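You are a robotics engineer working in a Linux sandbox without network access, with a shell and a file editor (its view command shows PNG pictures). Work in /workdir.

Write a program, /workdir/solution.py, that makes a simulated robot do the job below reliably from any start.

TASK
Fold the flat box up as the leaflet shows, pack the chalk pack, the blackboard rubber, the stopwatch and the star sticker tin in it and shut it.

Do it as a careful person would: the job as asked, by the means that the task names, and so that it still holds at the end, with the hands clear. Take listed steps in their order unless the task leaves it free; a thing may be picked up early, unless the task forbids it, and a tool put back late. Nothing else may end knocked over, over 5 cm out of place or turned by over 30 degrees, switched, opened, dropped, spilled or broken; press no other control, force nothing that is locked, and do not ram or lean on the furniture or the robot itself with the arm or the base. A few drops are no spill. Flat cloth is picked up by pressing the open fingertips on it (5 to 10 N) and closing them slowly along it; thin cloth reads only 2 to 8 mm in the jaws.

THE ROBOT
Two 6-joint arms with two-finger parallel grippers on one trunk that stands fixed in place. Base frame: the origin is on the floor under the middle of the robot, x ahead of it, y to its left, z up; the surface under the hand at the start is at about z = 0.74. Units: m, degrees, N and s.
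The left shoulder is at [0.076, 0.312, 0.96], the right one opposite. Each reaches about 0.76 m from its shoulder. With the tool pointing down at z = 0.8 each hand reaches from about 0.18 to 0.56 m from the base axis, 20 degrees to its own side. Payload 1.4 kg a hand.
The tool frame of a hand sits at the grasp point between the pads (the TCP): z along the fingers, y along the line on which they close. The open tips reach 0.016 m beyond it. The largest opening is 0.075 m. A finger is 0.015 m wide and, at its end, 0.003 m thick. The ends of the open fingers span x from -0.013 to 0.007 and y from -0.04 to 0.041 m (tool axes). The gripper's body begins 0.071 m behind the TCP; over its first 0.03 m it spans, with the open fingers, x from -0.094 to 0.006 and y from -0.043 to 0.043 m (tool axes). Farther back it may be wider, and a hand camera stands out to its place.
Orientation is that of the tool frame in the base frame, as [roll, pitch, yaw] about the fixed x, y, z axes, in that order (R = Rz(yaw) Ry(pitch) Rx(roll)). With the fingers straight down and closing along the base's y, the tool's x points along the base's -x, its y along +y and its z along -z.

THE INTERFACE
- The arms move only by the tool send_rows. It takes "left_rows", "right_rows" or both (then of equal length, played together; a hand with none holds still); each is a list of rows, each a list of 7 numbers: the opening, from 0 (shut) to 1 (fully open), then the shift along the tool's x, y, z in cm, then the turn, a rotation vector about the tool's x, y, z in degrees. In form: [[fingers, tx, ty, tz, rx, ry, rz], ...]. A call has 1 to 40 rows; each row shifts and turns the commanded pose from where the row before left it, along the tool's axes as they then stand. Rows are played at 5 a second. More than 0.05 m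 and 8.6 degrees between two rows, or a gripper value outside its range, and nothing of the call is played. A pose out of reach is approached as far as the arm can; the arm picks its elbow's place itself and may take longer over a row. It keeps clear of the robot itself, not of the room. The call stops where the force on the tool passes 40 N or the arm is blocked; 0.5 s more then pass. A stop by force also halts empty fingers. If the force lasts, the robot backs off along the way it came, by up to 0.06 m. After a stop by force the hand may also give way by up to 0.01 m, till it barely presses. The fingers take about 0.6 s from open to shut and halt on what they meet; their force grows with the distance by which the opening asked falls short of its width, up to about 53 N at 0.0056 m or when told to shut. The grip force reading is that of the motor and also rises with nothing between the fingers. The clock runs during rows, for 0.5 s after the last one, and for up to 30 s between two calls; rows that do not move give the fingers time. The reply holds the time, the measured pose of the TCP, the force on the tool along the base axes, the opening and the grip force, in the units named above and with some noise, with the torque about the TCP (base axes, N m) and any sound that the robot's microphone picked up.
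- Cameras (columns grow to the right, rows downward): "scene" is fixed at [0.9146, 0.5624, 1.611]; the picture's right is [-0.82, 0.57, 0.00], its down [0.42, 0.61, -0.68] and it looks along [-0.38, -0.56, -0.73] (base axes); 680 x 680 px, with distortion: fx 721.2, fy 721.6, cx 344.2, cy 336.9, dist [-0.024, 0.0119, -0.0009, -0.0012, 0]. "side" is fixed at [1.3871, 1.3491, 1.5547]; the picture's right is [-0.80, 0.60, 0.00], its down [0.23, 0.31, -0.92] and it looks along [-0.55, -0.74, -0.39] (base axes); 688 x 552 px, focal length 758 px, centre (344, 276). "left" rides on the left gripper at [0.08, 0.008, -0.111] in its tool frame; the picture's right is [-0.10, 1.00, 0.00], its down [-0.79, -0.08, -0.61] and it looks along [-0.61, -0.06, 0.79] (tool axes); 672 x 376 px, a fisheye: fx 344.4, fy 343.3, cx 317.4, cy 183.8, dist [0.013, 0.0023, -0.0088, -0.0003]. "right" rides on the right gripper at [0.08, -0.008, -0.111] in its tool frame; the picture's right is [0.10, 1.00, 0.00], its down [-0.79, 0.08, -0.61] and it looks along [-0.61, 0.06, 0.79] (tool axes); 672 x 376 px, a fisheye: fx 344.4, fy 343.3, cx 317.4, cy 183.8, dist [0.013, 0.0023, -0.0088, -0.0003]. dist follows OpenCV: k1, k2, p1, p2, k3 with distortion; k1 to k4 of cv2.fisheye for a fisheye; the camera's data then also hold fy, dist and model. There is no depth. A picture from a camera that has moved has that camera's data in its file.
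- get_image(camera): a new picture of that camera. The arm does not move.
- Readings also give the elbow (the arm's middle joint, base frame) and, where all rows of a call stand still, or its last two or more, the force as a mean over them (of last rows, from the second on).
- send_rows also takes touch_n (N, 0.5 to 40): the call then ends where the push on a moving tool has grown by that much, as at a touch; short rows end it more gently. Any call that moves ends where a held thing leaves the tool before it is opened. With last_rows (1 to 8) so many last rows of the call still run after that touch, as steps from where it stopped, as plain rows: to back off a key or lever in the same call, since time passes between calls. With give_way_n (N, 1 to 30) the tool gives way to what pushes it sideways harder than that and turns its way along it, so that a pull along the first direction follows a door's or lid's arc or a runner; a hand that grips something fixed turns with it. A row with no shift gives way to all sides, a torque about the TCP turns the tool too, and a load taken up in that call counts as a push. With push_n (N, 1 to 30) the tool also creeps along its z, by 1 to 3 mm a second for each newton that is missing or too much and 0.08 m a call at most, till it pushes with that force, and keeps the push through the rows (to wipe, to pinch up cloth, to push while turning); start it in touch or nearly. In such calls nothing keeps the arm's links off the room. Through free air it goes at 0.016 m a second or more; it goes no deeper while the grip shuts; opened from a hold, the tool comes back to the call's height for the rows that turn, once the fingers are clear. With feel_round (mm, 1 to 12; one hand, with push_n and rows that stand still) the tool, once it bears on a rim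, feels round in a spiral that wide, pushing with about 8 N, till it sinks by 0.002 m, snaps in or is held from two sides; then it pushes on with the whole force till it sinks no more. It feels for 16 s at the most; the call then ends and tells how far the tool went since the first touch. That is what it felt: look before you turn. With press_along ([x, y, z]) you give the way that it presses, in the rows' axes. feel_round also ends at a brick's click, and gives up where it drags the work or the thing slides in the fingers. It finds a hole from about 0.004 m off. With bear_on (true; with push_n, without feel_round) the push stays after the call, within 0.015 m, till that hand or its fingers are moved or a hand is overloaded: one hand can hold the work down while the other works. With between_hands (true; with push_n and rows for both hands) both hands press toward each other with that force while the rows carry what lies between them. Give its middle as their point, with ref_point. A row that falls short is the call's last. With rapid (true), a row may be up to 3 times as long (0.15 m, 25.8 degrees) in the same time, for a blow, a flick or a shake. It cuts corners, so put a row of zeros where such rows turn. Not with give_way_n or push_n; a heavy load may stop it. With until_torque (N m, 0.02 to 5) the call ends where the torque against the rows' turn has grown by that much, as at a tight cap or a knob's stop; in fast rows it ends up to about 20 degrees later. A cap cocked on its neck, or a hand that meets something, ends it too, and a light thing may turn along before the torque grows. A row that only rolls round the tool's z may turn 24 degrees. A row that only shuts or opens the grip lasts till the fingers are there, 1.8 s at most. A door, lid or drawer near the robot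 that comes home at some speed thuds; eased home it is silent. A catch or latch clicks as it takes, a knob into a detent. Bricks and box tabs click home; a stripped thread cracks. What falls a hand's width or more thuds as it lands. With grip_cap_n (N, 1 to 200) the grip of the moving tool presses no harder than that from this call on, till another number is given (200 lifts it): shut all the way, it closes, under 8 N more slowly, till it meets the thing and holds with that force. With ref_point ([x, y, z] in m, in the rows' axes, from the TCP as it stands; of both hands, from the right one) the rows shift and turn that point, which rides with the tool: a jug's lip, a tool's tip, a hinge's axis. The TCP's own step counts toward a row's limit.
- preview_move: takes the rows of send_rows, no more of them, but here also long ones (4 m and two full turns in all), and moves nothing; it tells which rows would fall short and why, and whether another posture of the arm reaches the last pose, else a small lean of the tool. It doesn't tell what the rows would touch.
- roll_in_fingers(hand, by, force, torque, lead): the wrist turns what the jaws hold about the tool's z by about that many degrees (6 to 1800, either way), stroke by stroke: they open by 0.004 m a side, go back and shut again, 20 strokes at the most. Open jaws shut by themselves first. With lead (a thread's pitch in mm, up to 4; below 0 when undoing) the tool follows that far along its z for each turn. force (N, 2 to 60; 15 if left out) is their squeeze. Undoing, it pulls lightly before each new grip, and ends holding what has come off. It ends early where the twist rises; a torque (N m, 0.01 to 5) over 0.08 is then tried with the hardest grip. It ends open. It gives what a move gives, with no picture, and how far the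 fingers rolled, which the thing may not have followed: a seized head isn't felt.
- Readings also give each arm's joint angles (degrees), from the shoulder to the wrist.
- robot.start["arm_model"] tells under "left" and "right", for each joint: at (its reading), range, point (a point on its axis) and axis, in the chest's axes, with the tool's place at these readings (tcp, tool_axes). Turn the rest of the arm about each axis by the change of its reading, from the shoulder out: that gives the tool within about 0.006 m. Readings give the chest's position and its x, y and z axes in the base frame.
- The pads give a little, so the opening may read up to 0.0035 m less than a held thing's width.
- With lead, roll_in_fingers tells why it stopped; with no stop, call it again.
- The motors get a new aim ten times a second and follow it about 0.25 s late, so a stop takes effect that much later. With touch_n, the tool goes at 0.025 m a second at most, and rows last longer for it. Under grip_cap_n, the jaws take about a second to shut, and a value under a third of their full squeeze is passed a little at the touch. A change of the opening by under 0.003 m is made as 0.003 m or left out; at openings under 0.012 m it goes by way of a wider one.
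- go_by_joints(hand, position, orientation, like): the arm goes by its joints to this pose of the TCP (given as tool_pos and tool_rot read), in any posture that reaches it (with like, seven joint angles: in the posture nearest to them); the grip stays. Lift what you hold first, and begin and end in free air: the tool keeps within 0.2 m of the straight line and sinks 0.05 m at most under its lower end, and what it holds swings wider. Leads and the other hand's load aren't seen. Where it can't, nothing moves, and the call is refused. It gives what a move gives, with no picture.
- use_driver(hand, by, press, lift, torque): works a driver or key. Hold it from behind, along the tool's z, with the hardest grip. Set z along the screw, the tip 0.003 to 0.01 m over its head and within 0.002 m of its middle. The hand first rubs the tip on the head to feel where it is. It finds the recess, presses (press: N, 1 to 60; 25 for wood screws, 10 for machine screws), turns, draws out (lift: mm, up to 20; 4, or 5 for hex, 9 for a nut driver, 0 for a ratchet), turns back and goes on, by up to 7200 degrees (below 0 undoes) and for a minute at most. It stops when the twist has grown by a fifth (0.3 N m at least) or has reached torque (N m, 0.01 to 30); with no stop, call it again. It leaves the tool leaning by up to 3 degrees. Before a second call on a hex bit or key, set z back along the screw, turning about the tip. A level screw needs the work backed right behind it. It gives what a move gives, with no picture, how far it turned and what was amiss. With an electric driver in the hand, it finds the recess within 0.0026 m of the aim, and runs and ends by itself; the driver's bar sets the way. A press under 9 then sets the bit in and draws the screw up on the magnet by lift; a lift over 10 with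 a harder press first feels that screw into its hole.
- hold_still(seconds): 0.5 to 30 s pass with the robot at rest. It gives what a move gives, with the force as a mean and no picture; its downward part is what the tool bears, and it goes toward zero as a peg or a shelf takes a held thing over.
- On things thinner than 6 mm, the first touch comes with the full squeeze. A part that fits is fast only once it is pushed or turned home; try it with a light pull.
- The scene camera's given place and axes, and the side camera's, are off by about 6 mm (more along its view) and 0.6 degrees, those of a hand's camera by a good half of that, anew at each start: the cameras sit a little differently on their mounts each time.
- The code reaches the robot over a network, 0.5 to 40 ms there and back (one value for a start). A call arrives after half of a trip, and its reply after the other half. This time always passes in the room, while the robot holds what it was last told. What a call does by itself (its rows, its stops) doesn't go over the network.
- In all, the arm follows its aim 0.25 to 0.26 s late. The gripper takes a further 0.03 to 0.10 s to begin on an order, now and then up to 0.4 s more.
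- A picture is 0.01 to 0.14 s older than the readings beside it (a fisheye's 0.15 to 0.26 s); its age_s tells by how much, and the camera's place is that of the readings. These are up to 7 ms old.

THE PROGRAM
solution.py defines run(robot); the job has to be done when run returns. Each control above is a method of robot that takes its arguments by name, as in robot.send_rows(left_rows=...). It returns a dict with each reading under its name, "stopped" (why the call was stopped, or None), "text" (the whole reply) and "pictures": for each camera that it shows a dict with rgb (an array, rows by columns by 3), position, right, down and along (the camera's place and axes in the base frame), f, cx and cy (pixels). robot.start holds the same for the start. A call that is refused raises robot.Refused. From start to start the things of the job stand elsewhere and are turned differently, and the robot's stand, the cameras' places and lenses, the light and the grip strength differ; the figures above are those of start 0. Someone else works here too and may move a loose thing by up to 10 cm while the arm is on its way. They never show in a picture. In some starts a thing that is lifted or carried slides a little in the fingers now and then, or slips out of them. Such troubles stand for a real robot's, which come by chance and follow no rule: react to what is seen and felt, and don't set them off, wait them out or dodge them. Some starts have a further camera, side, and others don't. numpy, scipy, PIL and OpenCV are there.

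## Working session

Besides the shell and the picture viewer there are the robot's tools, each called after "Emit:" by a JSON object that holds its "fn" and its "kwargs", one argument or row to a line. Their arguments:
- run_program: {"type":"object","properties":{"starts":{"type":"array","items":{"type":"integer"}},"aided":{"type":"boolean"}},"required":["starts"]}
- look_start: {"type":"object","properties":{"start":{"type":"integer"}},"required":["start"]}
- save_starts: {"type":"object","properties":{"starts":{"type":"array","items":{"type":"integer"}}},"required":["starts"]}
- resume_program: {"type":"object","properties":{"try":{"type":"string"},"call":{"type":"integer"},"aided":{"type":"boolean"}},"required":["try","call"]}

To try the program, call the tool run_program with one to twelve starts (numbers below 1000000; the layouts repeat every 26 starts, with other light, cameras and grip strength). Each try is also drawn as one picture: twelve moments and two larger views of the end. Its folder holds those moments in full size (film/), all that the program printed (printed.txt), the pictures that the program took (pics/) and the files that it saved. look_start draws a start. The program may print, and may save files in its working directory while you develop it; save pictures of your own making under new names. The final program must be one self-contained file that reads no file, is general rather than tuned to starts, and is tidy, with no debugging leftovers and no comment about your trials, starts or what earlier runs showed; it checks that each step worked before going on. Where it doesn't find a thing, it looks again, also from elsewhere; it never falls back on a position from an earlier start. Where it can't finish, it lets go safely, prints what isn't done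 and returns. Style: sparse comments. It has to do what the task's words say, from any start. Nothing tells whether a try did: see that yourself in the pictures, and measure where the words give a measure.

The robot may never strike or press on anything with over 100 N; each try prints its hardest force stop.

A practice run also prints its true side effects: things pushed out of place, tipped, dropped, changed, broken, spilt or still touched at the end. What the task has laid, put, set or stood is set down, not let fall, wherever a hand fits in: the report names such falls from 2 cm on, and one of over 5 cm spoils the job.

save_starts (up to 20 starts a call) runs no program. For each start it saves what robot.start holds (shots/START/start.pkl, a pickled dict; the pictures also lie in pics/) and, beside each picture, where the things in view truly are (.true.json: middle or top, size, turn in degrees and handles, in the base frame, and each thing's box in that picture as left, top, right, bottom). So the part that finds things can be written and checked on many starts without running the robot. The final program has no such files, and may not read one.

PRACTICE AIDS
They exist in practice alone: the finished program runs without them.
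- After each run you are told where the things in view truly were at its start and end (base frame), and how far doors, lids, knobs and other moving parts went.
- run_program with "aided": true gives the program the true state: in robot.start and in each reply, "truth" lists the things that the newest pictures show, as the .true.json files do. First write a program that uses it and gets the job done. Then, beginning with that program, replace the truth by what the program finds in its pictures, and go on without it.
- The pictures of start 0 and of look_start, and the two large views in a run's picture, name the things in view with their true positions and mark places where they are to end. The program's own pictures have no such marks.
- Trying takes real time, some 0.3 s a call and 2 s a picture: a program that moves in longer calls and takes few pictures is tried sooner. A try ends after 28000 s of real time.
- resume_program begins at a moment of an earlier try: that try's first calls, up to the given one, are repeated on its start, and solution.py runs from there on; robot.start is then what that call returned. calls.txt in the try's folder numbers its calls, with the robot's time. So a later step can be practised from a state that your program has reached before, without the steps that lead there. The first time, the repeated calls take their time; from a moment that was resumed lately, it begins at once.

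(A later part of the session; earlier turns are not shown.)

Emit:
{"fn": "run_program", "kwargs": {
  "starts": [126,127,128,129,130,131,132,133]
}}

```text
start 126: the program ran to its end; ended at 1546 s after 1160 calls; force stops 0; side effects: none; picture: runs/111_start126/film.png
truly, at the start (base frame, m): flat box middle [0.338, -0.171, 0.741], turned -71.0 degrees; chalk pack middle [0.414, 0.233, 0.754], turned -53.0 degrees; flat box inside top [0.339, -0.171, 0.743], turned -71.0 degrees; blackboard rubber middle [0.338, 0.179, 0.754], turned -60.0 degrees; stopwatch middle [0.478, 0.14, 0.753], turned -46.0 degrees; star sticker tin middle [0.399, 0.087, 0.753], turned -71.0 degrees; flat box left side middle [0.296, -0.052, 0.741], turned to 0.0 degrees (shut 90.0, open 0.0); flat box front wall middle [0.233, -0.208, 0.741], turned to -0.0 degrees (shut 90.0, open 0.0); flat box left front ear middle [0.19, -0.09, 0.741], turned to -0.0 degrees (shut 90.0, open 0.0); flat box back wall middle [0.442, -0.134, 0.741], turned to -0.0 degrees (shut 90.0, open 0.0); flat box wall top middle [0.206, -0.218, 0.741], turned to -0.0 degrees (shut 90.0, open 0.0); flat box left back ear middle [0.4, -0.016, 0.741], turned to 0.0 degrees (shut 90.0, open 0.0); flat box inner wall middle [0.181, -0.227, 0.741], turned to -0.0 degrees (shut 90.0, open 0.0); flat box right side middle [0.38, -0.29, 0.741], turned to 0.0 degrees (shut 90.0, open 0.0); flat box right front ear middle [0.274, -0.328, 0.741], turned to -0.0 degrees (shut 90.0, open 0.0); flat box right back ear middle [0.484, -0.253, 0.741], turned to 0.0 degrees (shut 90.0, open 0.0)
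truly, at the end (base frame, m): flat box middle [0.347, -0.11, 0.741], turned -116.0 degrees; chalk pack middle [0.336, -0.06, 0.753], turned 65.0 degrees; flat box inside top [0.348, -0.111, 0.743], turned -116.0 degrees; blackboard rubber middle [0.393, -0.094, 0.753], turned -115.0 degrees; stopwatch middle [0.3, -0.143, 0.752], turned 56.0 degrees; star sticker tin middle [0.358, -0.171, 0.752], turned -110.0 degrees; flat box right back ear middle [0.39, -0.213, 0.766], turned to 90.0 degrees (shut 90.0, open 0.0); flat box right side middle [0.303, -0.202, 0.766], turned to 89.8 degrees (shut 90.0, open 0.0); flat box right lid wing middle [0.306, -0.199, 0.768], turned to 87.9 degrees (shut 90.0, open 0.0); flat box back wall middle [0.425, -0.147, 0.766], turned to 90.4 degrees (shut 90.0, open 0.0); desk things tray middle [0.408, 0.165, 0.746], turned -55.0 degrees; flat box lid middle [0.351, -0.112, 0.787], turned to 92.1 degrees (shut 90.0, open 0.0); flat box right front ear middle [0.24, -0.139, 0.766], turned to 89.6 degrees (shut 90.0, open 0.0); flat box wall top middle [0.271, -0.074, 0.791], turned to 84.4 degrees (shut 90.0, open 0.0); flat box lid flap middle [0.281, -0.078, 0.764], turned to 98.7 degrees (shut 90.0, open 0.0); flat box inner wall middle [0.275, -0.075, 0.767], turned to 94.7 degrees (shut 90.0, open 0.0)
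truly, parts that move: flat box left side turns from 90 (shut) to 0 (open) degrees: 0 at the start, 0 to 160.2 on the way, 90 at the end; flat box front wall turns from 90 (shut) to 0 (open) degrees: -0 at the start, -1.9 to 90.6 on the way, 89.4 at the end; flat box left front ear turns from 90 (shut) to 0 (open) degrees: -0 at the start, -76.7 to 140.3 on the way, 89.6 at the end; flat box back wall turns from 90 (shut) to 0 (open) degrees: -0 at the start, -6.9 to 90.5 on the way, 90.4 at the end; flat box wall top turns from 90 (shut) to 0 (open) degrees: -0 at the start, -0.1 to 98.3 on the way, 84.4 at the end; flat box left back ear turns from 90 (shut) to 0 (open) degrees: 0 at the start, -76.6 to 152.2 on the way, 90 at the end; flat box inner wall turns from 90 (shut) to 0 (open) degrees: -0 at the start, -0 to 109.2 on the way, 94.7 at the end; flat box right side turns from 90 (shut) to 0 (open) degrees: 0 at the start, 0 to 146.8 on the way, 89.8 at the end
The box is folded, packed and shut.

start 127: the program ran to its end; ended at 1571 s after 1095 calls; force stops 0; side effects: none; picture: runs/111_start127/film.png
truly, at the start (base frame, m): flat box middle [0.4, -0.201, 0.741], turned -106.0 degrees; chalk pack middle [0.541, 0.167, 0.754], turned 39.0 degrees; flat box inside top [0.401, -0.202, 0.743], turned -106.0 degrees; blackboard rubber middle [0.597, 0.093, 0.754], turned 32.0 degrees; stopwatch middle [0.632, 0.235, 0.753], turned 46.0 degrees; star sticker tin middle [0.687, 0.157, 0.753], turned 21.0 degrees; flat box front wall middle [0.293, -0.171, 0.741], turned to -0.0 degrees (shut 90.0, open 0.0); flat box wall top middle [0.266, -0.163, 0.741], turned to -0.0 degrees (shut 90.0, open 0.0); flat box left front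 ear middle [0.326, -0.049, 0.741], turned to -0.0 degrees (shut 90.0, open 0.0); flat box inner wall middle [0.24, -0.156, 0.741], turned to -0.0 degrees (shut 90.0, open 0.0); flat box left side middle [0.434, -0.08, 0.741], turned to 0.0 degrees (shut 90.0, open 0.0); flat box right front ear middle [0.257, -0.292, 0.741], turned to -0.0 degrees (shut 90.0, open 0.0); flat box right side middle [0.365, -0.323, 0.741], turned to 0.0 degrees (shut 90.0, open 0.0); flat box back wall middle [0.507, -0.232, 0.741], turned to -0.0 degrees (shut 90.0, open 0.0); flat box left back ear middle [0.541, -0.111, 0.741], turned to 0.0 degrees (shut 90.0, open 0.0); desk things tray middle [0.611, 0.159, 0.746], turned 36.0 degrees
truly, at the end (base frame, m): flat box middle [0.348, -0.101, 0.741], turned -118.0 degrees; chalk pack middle [0.344, -0.049, 0.753], turned -117.0 degrees; flat box inside top [0.349, -0.102, 0.743], turned -118.0 degrees; blackboard rubber middle [0.402, -0.076, 0.753], turned -118.0 degrees; stopwatch middle [0.308, -0.131, 0.752], turned -113.0 degrees; star sticker tin middle [0.354, -0.161, 0.752], turned -49.0 degrees; flat box right back ear middle [0.386, -0.205, 0.766], turned to 90.0 degrees (shut 90.0, open 0.0); flat box right side middle [0.3, -0.19, 0.766], turned to 90.2 degrees (shut 90.0, open 0.0); flat box right lid wing middle [0.304, -0.188, 0.768], turned to 87.9 degrees (shut 90.0, open 0.0); flat box back wall middle [0.424, -0.142, 0.766], turned to 90.4 degrees (shut 90.0, open 0.0); flat box lid middle [0.352, -0.103, 0.787], turned to 92.2 degrees (shut 90.0, open 0.0); flat box right front ear middle [0.24, -0.125, 0.766], turned to 89.6 degrees (shut 90.0, open 0.0); flat box wall top middle [0.274, -0.062, 0.791], turned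 to 83.1 degrees (shut 90.0, open 0.0); flat box lid flap middle [0.285, -0.067, 0.763], turned to 102.2 degrees (shut 90.0, open 0.0); flat box inner wall middle [0.277, -0.063, 0.767], turned to 96.0 degrees (shut 90.0, open 0.0); leaflet middle [0.737, -0.512, 0.873], turned -141.0 degrees
truly, parts that move: flat box front wall turns from 90 (shut) to 0 (open) degrees: -0 at the start, -1.9 to 90.6 on the way, 89.5 at the end; flat box wall top turns from 90 (shut) to 0 (open) degrees: -0 at the start, -0.1 to 98.5 on the way, 83.1 at the end; flat box left front ear turns from 90 (shut) to 0 (open) degrees: -0 at the start, -76 to 140 on the way, 89.6 at the end; flat box inner wall turns from 90 (shut) to 0 (open) degrees: -0 at the start, -0 to 110.1 on the way, 96 at the end; flat box left side turns from 90 (shut) to 0 (open) degrees: 0 at the start, 0 to 160 on the way, 90.1 at the end; flat box right front ear turns from 90 (shut) to 0 (open) degrees: -0 at the start, -46.2 to 139.3 on the way, 89.6 at the end; flat box right side turns from 90 (shut) to 0 (open) degrees: 0 at the start, 0 to 151.1 on the way, 90.2 at the end; flat box back wall turns from 90 (shut) to 0 (open) degrees: -0 at the start, -0.9 to 90.5 on the way, 90.4 at the end
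The box is folded, packed and shut.

start 128: the program ran to its end; ended at 1556 s after 1153 calls; force stops 0; side effects: none; picture: runs/111_start128/film.png
truly, at the start (base frame, m): flat box middle [0.375, -0.258, 0.741], turned -82.0 degrees; chalk pack middle [0.381, 0.207, 0.754], turned 20.0 degrees; flat box inside top [0.377, -0.258, 0.743], turned -82.0 degrees; blackboard rubber middle [0.41, 0.119, 0.754], turned 13.0 degrees; stopwatch middle [0.489, 0.241, 0.753], turned 27.0 degrees; star sticker tin middle [0.516, 0.15, 0.753], turned 2.0 degrees; flat box left side middle [0.358, -0.133, 0.741], turned to 0.0 degrees (shut 90.0, open 0.0); flat box left front ear middle [0.246, -0.149, 0.741], turned to -0.0 degrees (shut 90.0, open 0.0); flat box left back ear middle [0.467, -0.118, 0.741], turned to 0.0 degrees (shut 90.0, open 0.0); flat box front wall middle [0.265, -0.274, 0.741], turned to -0.0 degrees (shut 90.0, open 0.0); flat box wall top middle [0.238, -0.278, 0.741], turned to -0.0 degrees (shut 90.0, open 0.0); flat box inner wall middle [0.211, -0.281, 0.741], turned to -0.0 degrees (shut 90.0, open 0.0); flat box back wall middle [0.486, -0.242, 0.741], turned to -0.0 degrees (shut 90.0, open 0.0); flat box left lid wing middle [0.577, -0.112, 0.741], turned to 0.0 degrees (shut 90.0, open 0.0); flat box right side middle [0.393, -0.383, 0.741], turned to 0.0 degrees (shut 90.0, open 0.0); flat box right front ear middle [0.282, -0.399, 0.741], turned to -0.0 degrees (shut 90.0, open 0.0)
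truly, at the end (base frame, m): flat box middle [0.343, -0.096, 0.741], turned -118.0 degrees; chalk pack middle [0.339, -0.043, 0.753], turned -118.0 degrees; flat box inside top [0.345, -0.096, 0.743], turned -118.0 degrees; blackboard rubber middle [0.397, -0.076, 0.753], turned -117.0 degrees; stopwatch middle [0.296, -0.124, 0.752], turned 38.0 degrees; star sticker tin middle [0.348, -0.153, 0.752], turned -112.0 degrees; flat box right back ear middle [0.382, -0.2, 0.765], turned to 90.0 degrees (shut 90.0, open 0.0); flat box right side middle [0.296, -0.185, 0.766], turned to 91.2 degrees (shut 90.0, open 0.0); flat box right lid wing middle [0.299, -0.183, 0.768], turned to 88.1 degrees (shut 90.0, open 0.0); desk things tray middle [0.455, 0.181, 0.746], turned 18.0 degrees; flat box back wall middle [0.42, -0.136, 0.766], turned to 90.3 degrees (shut 90.0, open 0.0); flat box lid middle [0.347, -0.098, 0.787], turned to 92.1 degrees (shut 90.0, open 0.0); flat box wall top middle [0.27, -0.056, 0.791], turned to 81.8 degrees (shut 90.0, open 0.0); flat box lid flap middle [0.279, -0.061, 0.764], turned to 97.6 degrees (shut 90.0, open 0.0); flat box inner wall middle [0.273, -0.058, 0.767], turned to 97.3 degrees (shut 90.0, open 0.0); flat box left back ear middle [0.452, -0.07, 0.766], turned to 90.0 degrees (shut 90.0, open 0.0)
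truly, parts that move: flat box left side turns from 90 (shut) to 0 (open) degrees: 0 at the start, 0 to 160.1 on the way, 90.1 at the end; flat box left front ear turns from 90 (shut) to 0 (open) degrees: -0 at the start, -76.3 to 140.2 on the way, 89.6 at the end; flat box left back ear turns from 90 (shut) to 0 (open) degrees: 0 at the start, -76.3 to 152.2 on the way, 90 at the end; flat box front wall turns from 90 (shut) to 0 (open) degrees: -0 at the start, -0.9 to 90.6 on the way, 89.5 at the end; flat box wall top turns from 90 (shut) to 0 (open) degrees: -0 at the start, -0.1 to 98.5 on the way, 81.8 at the end; flat box inner wall turns from 90 (shut) to 0 (open) degrees: -0 at the start, -0 to 110.1 on the way, 97.3 at the end; flat box back wall turns from 90 (shut) to 0 (open) degrees: -0 at the start, -2.1 to 90.5 on the way, 90.3 at the end; flat box left lid wing turns from 90 (shut) to 0 (open) degrees: 0 at the start, 0 to 116.8 on the way, 87.9 at the end
The box is folded, packed and shut.

start 129: the program ran to its end; ended at 1634 s after 1212 calls; force stops 0; side effects: none; picture: runs/111_start129/film.png
truly, at the start (base frame, m): flat box middle [0.382, -0.203, 0.741], turned -166.0 degrees; chalk pack middle [0.623, 0.113, 0.754], turned -126.0 degrees; flat box inside top [0.382, -0.204, 0.743], turned -166.0 degrees; blackboard rubber middle [0.549, 0.17, 0.754], turned -133.0 degrees; stopwatch middle [0.552, 0.024, 0.753], turned -119.0 degrees; star sticker tin middle [0.479, 0.085, 0.753], turned -144.0 degrees; flat box front wall middle [0.355, -0.095, 0.741], turned to -0.0 degrees (shut 90.0, open 0.0); flat box wall top middle [0.348, -0.068, 0.741], turned to -0.0 degrees (shut 90.0, open 0.0); flat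 box inner wall middle [0.341, -0.041, 0.741], turned to -0.0 degrees (shut 90.0, open 0.0); flat box right side middle [0.26, -0.234, 0.741], turned to 0.0 degrees (shut 90.0, open 0.0); flat box right front ear middle [0.232, -0.125, 0.741], turned to -0.0 degrees (shut 90.0, open 0.0); flat box left side middle [0.504, -0.172, 0.741], turned to 0.0 degrees (shut 90.0, open 0.0); flat box left front ear middle [0.477, -0.063, 0.741], turned to -0.0 degrees (shut 90.0, open 0.0); flat box back wall middle [0.409, -0.311, 0.741], turned to -0.0 degrees (shut 90.0, open 0.0); flat box right back ear middle [0.287, -0.341, 0.741], turned to 0.0 degrees (shut 90.0, open 0.0); flat box left back ear middle [0.531, -0.279, 0.741], turned to 0.0 degrees (shut 90.0, open 0.0)
truly, at the end (base frame, m): flat box middle [0.343, -0.101, 0.741], turned -119.0 degrees; chalk pack middle [0.336, -0.052, 0.753], turned 61.0 degrees; flat box inside top [0.345, -0.102, 0.743], turned -119.0 degrees; blackboard rubber middle [0.396, -0.084, 0.753], turned -119.0 degrees; stopwatch middle [0.293, -0.128, 0.752], turned 76.0 degrees; star sticker tin middle [0.35, -0.162, 0.752], turned 125.0 degrees; flat box right back ear middle [0.38, -0.206, 0.766], turned to 90.0 degrees (shut 90.0, open 0.0); flat box right side middle [0.294, -0.19, 0.766], turned to 90.0 degrees (shut 90.0, open 0.0); flat box right lid wing middle [0.297, -0.188, 0.768], turned to 87.9 degrees (shut 90.0, open 0.0); flat box back wall middle [0.419, -0.143, 0.766], turned to 90.4 degrees (shut 90.0, open 0.0); flat box lid middle [0.347, -0.104, 0.787], turned to 92.1 degrees (shut 90.0, open 0.0); flat box right front ear middle [0.235, -0.124, 0.766], turned to 89.6 degrees (shut 90.0, open 0.0); flat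 box wall top middle [0.27, -0.061, 0.791], turned to 81.7 degrees (shut 90.0, open 0.0); flat box lid flap middle [0.279, -0.066, 0.764], turned to 97.6 degrees (shut 90.0, open 0.0); flat box inner wall middle [0.273, -0.063, 0.767], turned to 97.4 degrees (shut 90.0, open 0.0); flat box left back ear middle [0.452, -0.077, 0.766], turned to 90.0 degrees (shut 90.0, open 0.0)
truly, parts that move: flat box front wall turns from 90 (shut) to 0 (open) degrees: -0 at the start, -1.1 to 90.6 on the way, 89.5 at the end; flat box wall top turns from 90 (shut) to 0 (open) degrees: -0 at the start, -0.2 to 98.5 on the way, 81.7 at the end; flat box inner wall turns from 90 (shut) to 0 (open) degrees: -0 at the start, -0 to 110.3 on the way, 97.4 at the end; flat box right side turns from 90 (shut) to 0 (open) degrees: 0 at the start, 0 to 156.5 on the way, 90 at the end; flat box right front ear turns from 90 (shut) to 0 (open) degrees: -0 at the start, -64.8 to 139.7 on the way, 89.6 at the end; flat box left side turns from 90 (shut) to 0 (open) degrees: 0 at the start, 0 to 160.4 on the way, 90.1 at the end; flat box left front ear turns from 90 (shut) to 0 (open) degrees: -0 at the start, -77.4 to 139.8 on the way, 89.6 at the end; flat box back wall turns from 90 (shut) to 0 (open) degrees: -0 at the start, -0 to 90.5 on the way, 90.4 at the end
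The box is folded, packed and shut.

start 130: the program ran to its end; ended at 1654 s after 1170 calls; force stops 0; side effects: none; picture: runs/111_start130/film.png
truly, at the start (base frame, m): flat box middle [0.31, -0.117, 0.741], turned -134.0 degrees; chalk pack middle [0.546, 0.171, 0.754], turned 45.0 degrees; flat box inside top [0.311, -0.119, 0.743], turned -134.0 degrees; blackboard rubber middle [0.61, 0.103, 0.754], turned 38.0 degrees; stopwatch middle [0.63, 0.248, 0.753], turned 52.0 degrees; star sticker tin middle [0.692, 0.177, 0.753], turned 27.0 degrees; flat box front wall middle [0.23, -0.04, 0.741], turned to -0.0 degrees (shut 90.0, open 0.0); flat box wall top middle [0.21, -0.02, 0.741], turned to -0.0 degrees (shut 90.0, open 0.0); flat box left front ear middle [0.318, 0.051, 0.741], turned to -0.0 degrees (shut 90.0, open 0.0); flat box inner wall middle [0.191, -0.001, 0.741], turned to -0.0 degrees (shut 90.0, open 0.0); flat box right front ear middle [0.141, -0.129, 0.741], turned to -0.0 degrees (shut 90.0, open 0.0); flat box left side middle [0.398, -0.027, 0.741], turned to 0.0 degrees (shut 90.0, open 0.0); flat box right side middle [0.222, -0.208, 0.741], turned to 0.0 degrees (shut 90.0, open 0.0); flat box back wall middle [0.389, -0.195, 0.741], turned to -0.0 degrees (shut 90.0, open 0.0); flat box left back ear middle [0.477, -0.105, 0.741], turned to 0.0 degrees (shut 90.0, open 0.0); flat box right back ear middle [0.301, -0.285, 0.741], turned to 0.0 degrees (shut 90.0, open 0.0)
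truly, at the end (base frame, m): flat box middle [0.344, -0.091, 0.741], turned -119.0 degrees; chalk pack middle [0.337, -0.05, 0.753], turned 61.0 degrees; flat box inside top [0.346, -0.092, 0.743], turned -119.0 degrees; blackboard rubber middle [0.39, -0.085, 0.753], turned 60.0 degrees; stopwatch middle [0.29, -0.118, 0.752], turned 46.0 degrees; star sticker tin middle [0.35, -0.152, 0.752], turned -53.0 degrees; flat box right back ear middle [0.38, -0.196, 0.766], turned to 90.1 degrees (shut 90.0, open 0.0); flat box right side middle [0.295, -0.179, 0.766], turned to 90.0 degrees (shut 90.0, open 0.0); flat box right lid wing middle [0.298, -0.177, 0.768], turned to 87.9 degrees (shut 90.0, open 0.0); flat box back wall middle [0.42, -0.133, 0.766], turned to 90.4 degrees (shut 90.0, open 0.0); flat box lid middle [0.348, -0.093, 0.787], turned to 92.0 degrees (shut 90.0, open 0.0); leaflet middle [0.702, -0.483, 0.873], turned -140.0 degrees; flat box right front ear middle [0.236, -0.113, 0.766], turned to 89.6 degrees (shut 90.0, open 0.0); flat box wall top middle [0.272, -0.05, 0.791], turned to 81.1 degrees (shut 90.0, open 0.0); flat box left back ear middle [0.453, -0.067, 0.766], turned to 90.5 degrees (shut 90.0, open 0.0); flat box lid flap middle [0.281, -0.055, 0.764], turned to 97.0 degrees (shut 90.0, open 0.0)
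truly, parts that move: flat box front wall turns from 90 (shut) to 0 (open) degrees: -0 at the start, -1.2 to 90.7 on the way, 89.5 at the end; flat box wall top turns from 90 (shut) to 0 (open) degrees: -0 at the start, -0.1 to 98.5 on the way, 81.1 at the end; flat box left front ear turns from 90 (shut) to 0 (open) degrees: -0 at the start, -76.7 to 139.7 on the way, 89.6 at the end; flat box inner wall turns from 90 (shut) to 0 (open) degrees: -0 at the start, -0 to 109.9 on the way, 97.9 at the end; flat box right front ear turns from 90 (shut) to 0 (open) degrees: -0 at the start, -31.9 to 140.1 on the way, 89.6 at the end; flat box left side turns from 90 (shut) to 0 (open) degrees: 0 at the start, 0 to 160.2 on the way, 90.4 at the end; flat box right side turns from 90 (shut) to 0 (open) degrees: 0 at the start, 0 to 147.6 on the way, 90 at the end; flat box back wall turns from 90 (shut) to 0 (open) degrees: -0 at the start, -6.3 to 90.5 on the way, 90.4 at the end
The box is folded, packed and shut.

start 131: the program ran to its end; ended at 1609 s after 1186 calls; force stops 0; side effects: none; picture: runs/111_start131/film.png
truly, at the start (base frame, m): flat box middle [0.276, -0.241, 0.741], turned -153.0 degrees; chalk pack middle [0.653, -0.048, 0.754], turned -158.0 degrees; flat box inside top [0.277, -0.242, 0.743], turned -153.0 degrees; blackboard rubber middle [0.621, 0.04, 0.754], turned -165.0 degrees; stopwatch middle [0.547, -0.086, 0.753], turned -151.0 degrees; star sticker tin middle [0.517, 0.004, 0.753], turned -176.0 degrees; flat box left front ear middle [0.338, -0.084, 0.741], turned to -0.0 degrees (shut 90.0, open 0.0); flat box inner wall middle [0.201, -0.092, 0.741], turned to -0.0 degrees (shut 90.0, open 0.0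); flat box wall top middle [0.214, -0.116, 0.741], turned to -0.0 degrees (shut 90.0, open 0.0); flat box front wall middle [0.226, -0.141, 0.741], turned to -0.0 degrees (shut 90.0, open 0.0); flat box back wall middle [0.326, -0.341, 0.741], turned to -0.0 degrees (shut 90.0, open 0.0); flat box left side middle [0.389, -0.185, 0.741], turned to 0.0 degrees (shut 90.0, open 0.0); flat box left back ear middle [0.438, -0.284, 0.741], turned to 0.0 degrees (shut 90.0, open 0.0); flat box right side middle [0.163, -0.297, 0.741], turned to 0.0 degrees (shut 90.0, open 0.0); flat box right back ear middle [0.213, -0.396, 0.741], turned to 0.0 degrees (shut 90.0, open 0.0); flat box right front ear middle [0.113, -0.197, 0.741], turned to -0.0 degrees (shut 90.0, open 0.0)
truly, at the end (base frame, m): flat box middle [0.328, -0.104, 0.741], turned -117.0 degrees; chalk pack middle [0.32, -0.053, 0.753], turned 64.0 degrees; flat box inside top [0.33, -0.105, 0.743], turned -117.0 degrees; blackboard rubber middle [0.378, -0.089, 0.753], turned 64.0 degrees; stopwatch middle [0.286, -0.137, 0.752], turned -100.0 degrees; star sticker tin middle [0.336, -0.166, 0.752], turned 150.0 degrees; flat box right back ear middle [0.369, -0.207, 0.766], turned to 90.1 degrees (shut 90.0, open 0.0); flat box right side middle [0.283, -0.195, 0.766], turned to 90.0 degrees (shut 90.0, open 0.0); flat box right lid wing middle [0.287, -0.192, 0.768], turned to 87.9 degrees (shut 90.0, open 0.0); leaflet middle [0.643, -0.544, 0.873], turned -132.0 degrees; flat box back wall middle [0.405, -0.142, 0.766], turned to 90.4 degrees (shut 90.0, open 0.0); flat box lid middle [0.332, -0.106, 0.787], turned to 92.1 degrees (shut 90.0, open 0.0); flat box right front ear middle [0.221, -0.131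, 0.766], turned to 89.6 degrees (shut 90.0, open 0.0); flat box wall top middle [0.253, -0.067, 0.791], turned to 82.6 degrees (shut 90.0, open 0.0); flat box lid flap middle [0.263, -0.071, 0.764], turned to 97.2 degrees (shut 90.0, open 0.0); flat box inner wall middle [0.257, -0.068, 0.767], turned to 96.5 degrees (shut 90.0, open 0.0)
truly, parts that move: flat box left front ear turns from 90 (shut) to 0 (open) degrees: -0 at the start, -77 to 139.8 on the way, 89.6 at the end; flat box inner wall turns from 90 (shut) to 0 (open) degrees: -0 at the start, -0.1 to 112.4 on the way, 96.5 at the end; flat box wall top turns from 90 (shut) to 0 (open) degrees: -0 at the start, -0.1 to 98.6 on the way, 82.6 at the end; flat box front wall turns from 90 (shut) to 0 (open) degrees: -0 at the start, -2.1 to 90.6 on the way, 89.5 at the end; flat box back wall turns from 90 (shut) to 0 (open) degrees: -0 at the start, -4.5 to 90.4 on the way, 90.4 at the end; flat box left side turns from 90 (shut) to 0 (open) degrees: 0 at the start, 0 to 160.3 on the way, 90 at the end; flat box left back ear turns from 90 (shut) to 0 (open) degrees: 0 at the start, -76.9 to 152.3 on the way, 90.2 at the end; flat box right side turns from 90 (shut) to 0 (open) degrees: 0 at the start, 0 to 151.1 on the way, 90 at the end
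The box is folded, packed and shut.

start 132: the program ran to its end; ended at 1516 s after 1110 calls; force stops 0; side effects: none; picture: runs/111_start132/film.png
truly, at the start (base frame, m): flat box middle [0.298, -0.132, 0.741], turned -124.0 degrees; chalk pack middle [0.564, 0.034, 0.754], turned 93.0 degrees; flat box inside top [0.299, -0.133, 0.743], turned -124.0 degrees; blackboard rubber middle [0.657, 0.036, 0.754], turned 86.0 degrees; stopwatch middle [0.563, 0.147, 0.753], turned 100.0 degrees; star sticker tin middle [0.658, 0.146, 0.753], turned 75.0 degrees; flat box back wall middle [0.39, -0.194, 0.741], turned to -0.0 degrees (shut 90.0, open 0.0); flat box front wall middle [0.206, -0.069, 0.741], turned to -0.0 degrees (shut 90.0, open 0.0); flat box left side middle [0.369, -0.027, 0.741], turned to 0.0 degrees (shut 90.0, open 0.0); flat box right side middle [0.228, -0.236, 0.741], turned to 0.0 degrees (shut 90.0, open 0.0); flat box wall top middle [0.183, -0.054, 0.741], turned to -0.0 degrees (shut 90.0, open 0.0); flat box left back ear middle [0.46, -0.089, 0.741], turned to 0.0 degrees (shut 90.0, open 0.0); flat box left front ear middle [0.275, 0.036, 0.741], turned to -0.0 degrees (shut 90.0, open 0.0); flat box right back ear middle [0.319, -0.298, 0.741], turned to 0.0 degrees (shut 90.0, open 0.0); flat box inner wall middle [0.16, -0.039, 0.741], turned to -0.0 degrees (shut 90.0, open 0.0); flat box right front ear middle [0.134, -0.173, 0.741], turned to -0.0 degrees (shut 90.0, open 0.0)
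truly, at the end (base frame, m): flat box middle [0.333, -0.091, 0.741], turned -117.0 degrees; chalk pack middle [0.322, -0.049, 0.753], turned 63.0 degrees; flat box inside top [0.334, -0.092, 0.743], turned -117.0 degrees; blackboard rubber middle [0.381, -0.077, 0.753], turned 63.0 degrees; stopwatch middle [0.281, -0.124, 0.752], turned 56.0 degrees; star sticker tin middle [0.339, -0.154, 0.752], turned 46.0 degrees; flat box right back ear middle [0.372, -0.195, 0.766], turned to 90.3 degrees (shut 90.0, open 0.0); flat box right side middle [0.286, -0.182, 0.766], turned to 90.1 degrees (shut 90.0, open 0.0); flat box right lid wing middle [0.29, -0.179, 0.768], turned to 87.9 degrees (shut 90.0, open 0.0); flat box back wall middle [0.409, -0.131, 0.766], turned to 90.4 degrees (shut 90.0, open 0.0); flat box lid middle [0.337, -0.094, 0.787], turned to 92.1 degrees (shut 90.0, open 0.0); flat box right front ear middle [0.225, -0.117, 0.766], turned to 89.6 degrees (shut 90.0, open 0.0); flat box wall top middle [0.258, -0.053, 0.791], turned to 81.9 degrees (shut 90.0, open 0.0); flat box lid flap middle [0.268, -0.058, 0.764], turned to 97.4 degrees (shut 90.0, open 0.0); flat box inner wall middle [0.262, -0.055, 0.767], turned to 97.2 degrees (shut 90.0, open 0.0); flat box left back ear middle [0.44, -0.064, 0.766], turned to 90.4 degrees (shut 90.0, open 0.0)
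truly, parts that move: flat box back wall turns from 90 (shut) to 0 (open) degrees: -0 at the start, -2.2 to 90.5 on the way, 90.4 at the end; flat box front wall turns from 90 (shut) to 0 (open) degrees: -0 at the start, -1 to 90.6 on the way, 89.5 at the end; flat box left side turns from 90 (shut) to 0 (open) degrees: 0 at the start, 0 to 160.3 on the way, 90.1 at the end; flat box right side turns from 90 (shut) to 0 (open) degrees: 0 at the start, 0 to 152.8 on the way, 90.1 at the end; flat box wall top turns from 90 (shut) to 0 (open) degrees: -0 at the start, -0.1 to 98.5 on the way, 81.9 at the end; flat box left back ear turns from 90 (shut) to 0 (open) degrees: 0 at the start, -77 to 153.2 on the way, 90.4 at the end; flat box left front ear turns from 90 (shut) to 0 (open) degrees: -0 at the start, -77.1 to 139.7 on the way, 89.6 at the end; flat box right back ear turns from 90 (shut) to 0 (open) degrees: 0 at the start, -52.3 to 152 on the way, 90.3 at the end
The box is folded, packed and shut.

start 133: the program ran to its end; ended at 1536 s after 1128 calls; force stops 0; side effects: none; picture: runs/111_start133/film.png
truly, at the start (base frame, m): flat box middle [0.368, -0.131, 0.741], turned -113.0 degrees; chalk pack middle [0.575, 0.106, 0.754], turned 129.0 degrees; flat box inside top [0.369, -0.131, 0.743], turned -113.0 degrees; blackboard rubber middle [0.649, 0.162, 0.754], turned 122.0 degrees; stopwatch middle [0.508, 0.197, 0.753], turned 136.0 degrees; star sticker tin middle [0.586, 0.252, 0.753], turned 111.0 degrees; flat box front wall middle [0.265, -0.087, 0.741], turned to -0.0 degrees (shut 90.0, open 0.0); flat box wall top middle [0.24, -0.076, 0.741], turned to -0.0 degrees (shut 90.0, open 0.0); flat box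 inner wall middle [0.215, -0.065, 0.741], turned to -0.0 degrees (shut 90.0, open 0.0); flat box left front ear middle [0.314, 0.03, 0.741], turned to -0.0 degrees (shut 90.0, open 0.0); flat box right front ear middle [0.215, -0.202, 0.741], turned to -0.0 degrees (shut 90.0, open 0.0); flat box right side middle [0.318, -0.247, 0.741], turned to 0.0 degrees (shut 90.0, open 0.0); flat box left side middle [0.417, -0.015, 0.741], turned to 0.0 degrees (shut 90.0, open 0.0); desk things tray middle [0.584, 0.176, 0.746], turned 126.0 degrees; flat box back wall middle [0.47, -0.174, 0.741], turned to -0.0 degrees (shut 90.0, open 0.0); flat box right back ear middle [0.42, -0.29, 0.741], turned to 0.0 degrees (shut 90.0, open 0.0)
truly, at the end (base frame, m): flat box middle [0.34, -0.105, 0.741], turned -117.0 degrees; chalk pack middle [0.335, -0.053, 0.753], turned 64.0 degrees; flat box inside top [0.342, -0.106, 0.743], turned -117.0 degrees; blackboard rubber middle [0.389, -0.091, 0.753], turned 62.0 degrees; stopwatch middle [0.295, -0.138, 0.752], turned -110.0 degrees; star sticker tin middle [0.349, -0.162, 0.752], turned 46.0 degrees; flat box right back ear middle [0.38, -0.209, 0.766], turned to 90.2 degrees (shut 90.0, open 0.0); flat box right side middle [0.294, -0.195, 0.766], turned to 89.9 degrees (shut 90.0, open 0.0); flat box right lid wing middle [0.297, -0.193, 0.768], turned to 87.9 degrees (shut 90.0, open 0.0); flat box back wall middle [0.417, -0.145, 0.766], turned to 90.4 degrees (shut 90.0, open 0.0); flat box lid middle [0.344, -0.107, 0.787], turned to 92.1 degrees (shut 90.0, open 0.0); flat box right front ear middle [0.233, -0.131, 0.766], turned to 89.6 degrees (shut 90.0, open 0.0); leaflet middle [0.684, -0.482, 0.873], turned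 -130.0 degrees; desk things tray middle [0.581, 0.168, 0.746], turned 124.0 degrees; flat box wall top middle [0.266, -0.067, 0.791], turned to 83.5 degrees (shut 90.0, open 0.0); flat box lid flap middle [0.276, -0.072, 0.764], turned to 98.5 degrees (shut 90.0, open 0.0)
truly, parts that move: flat box front wall turns from 90 (shut) to 0 (open) degrees: -0 at the start, -2 to 90.6 on the way, 89.5 at the end; flat box wall top turns from 90 (shut) to 0 (open) degrees: -0 at the start, -0.1 to 98.2 on the way, 83.5 at the end; flat box inner wall turns from 90 (shut) to 0 (open) degrees: -0 at the start, -0.1 to 100.1 on the way, 95.6 at the end; flat box left front ear turns from 90 (shut) to 0 (open) degrees: -0 at the start, -76.6 to 139.6 on the way, 89.6 at the end; flat box right front ear turns from 90 (shut) to 0 (open) degrees: -0 at the start, -42.7 to 140.5 on the way, 89.6 at the end; flat box right side turns from 90 (shut) to 0 (open) degrees: 0 at the start, 0 to 150.2 on the way, 89.9 at the end; flat box left side turns from 90 (shut) to 0 (open) degrees: 0 at the start, 0 to 160.2 on the way, 90.1 at the end; flat box back wall turns from 90 (shut) to 0 (open) degrees: -0 at the start, -0 to 90.5 on the way, 90.4 at the end
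The box is folded, packed and shut.
```

```bash
cd /workdir && cat > ends.py <<'E'
import sys,glob,cv2,numpy as np
ims=[]
for r in sorted(glob.glob(f'/workdir/runs/{sys.argv[1]}_*')):
    im=cv2.imread(r+'/film.png');a=im[200:600,1020:1220]; b=im[200:600,700:900]
    t=np.hstack([b[:200] if 0 else im[400:600,380:580],im[400:600,1020:1220]]).copy();cv2.putText(t,r.split('start')[1],(5,190),0,.6,(0,255,255),2);ims.append(t)
while len(ims)%3: ims.append(0*ims[0])
cv2.imwrite('/workdir/v/ends.png',np.vstack([np.hstack(ims[i:i+3]) for i in range(0,len(ims),3)]))
E
python ends.py 111
```

```text
(no output)
```

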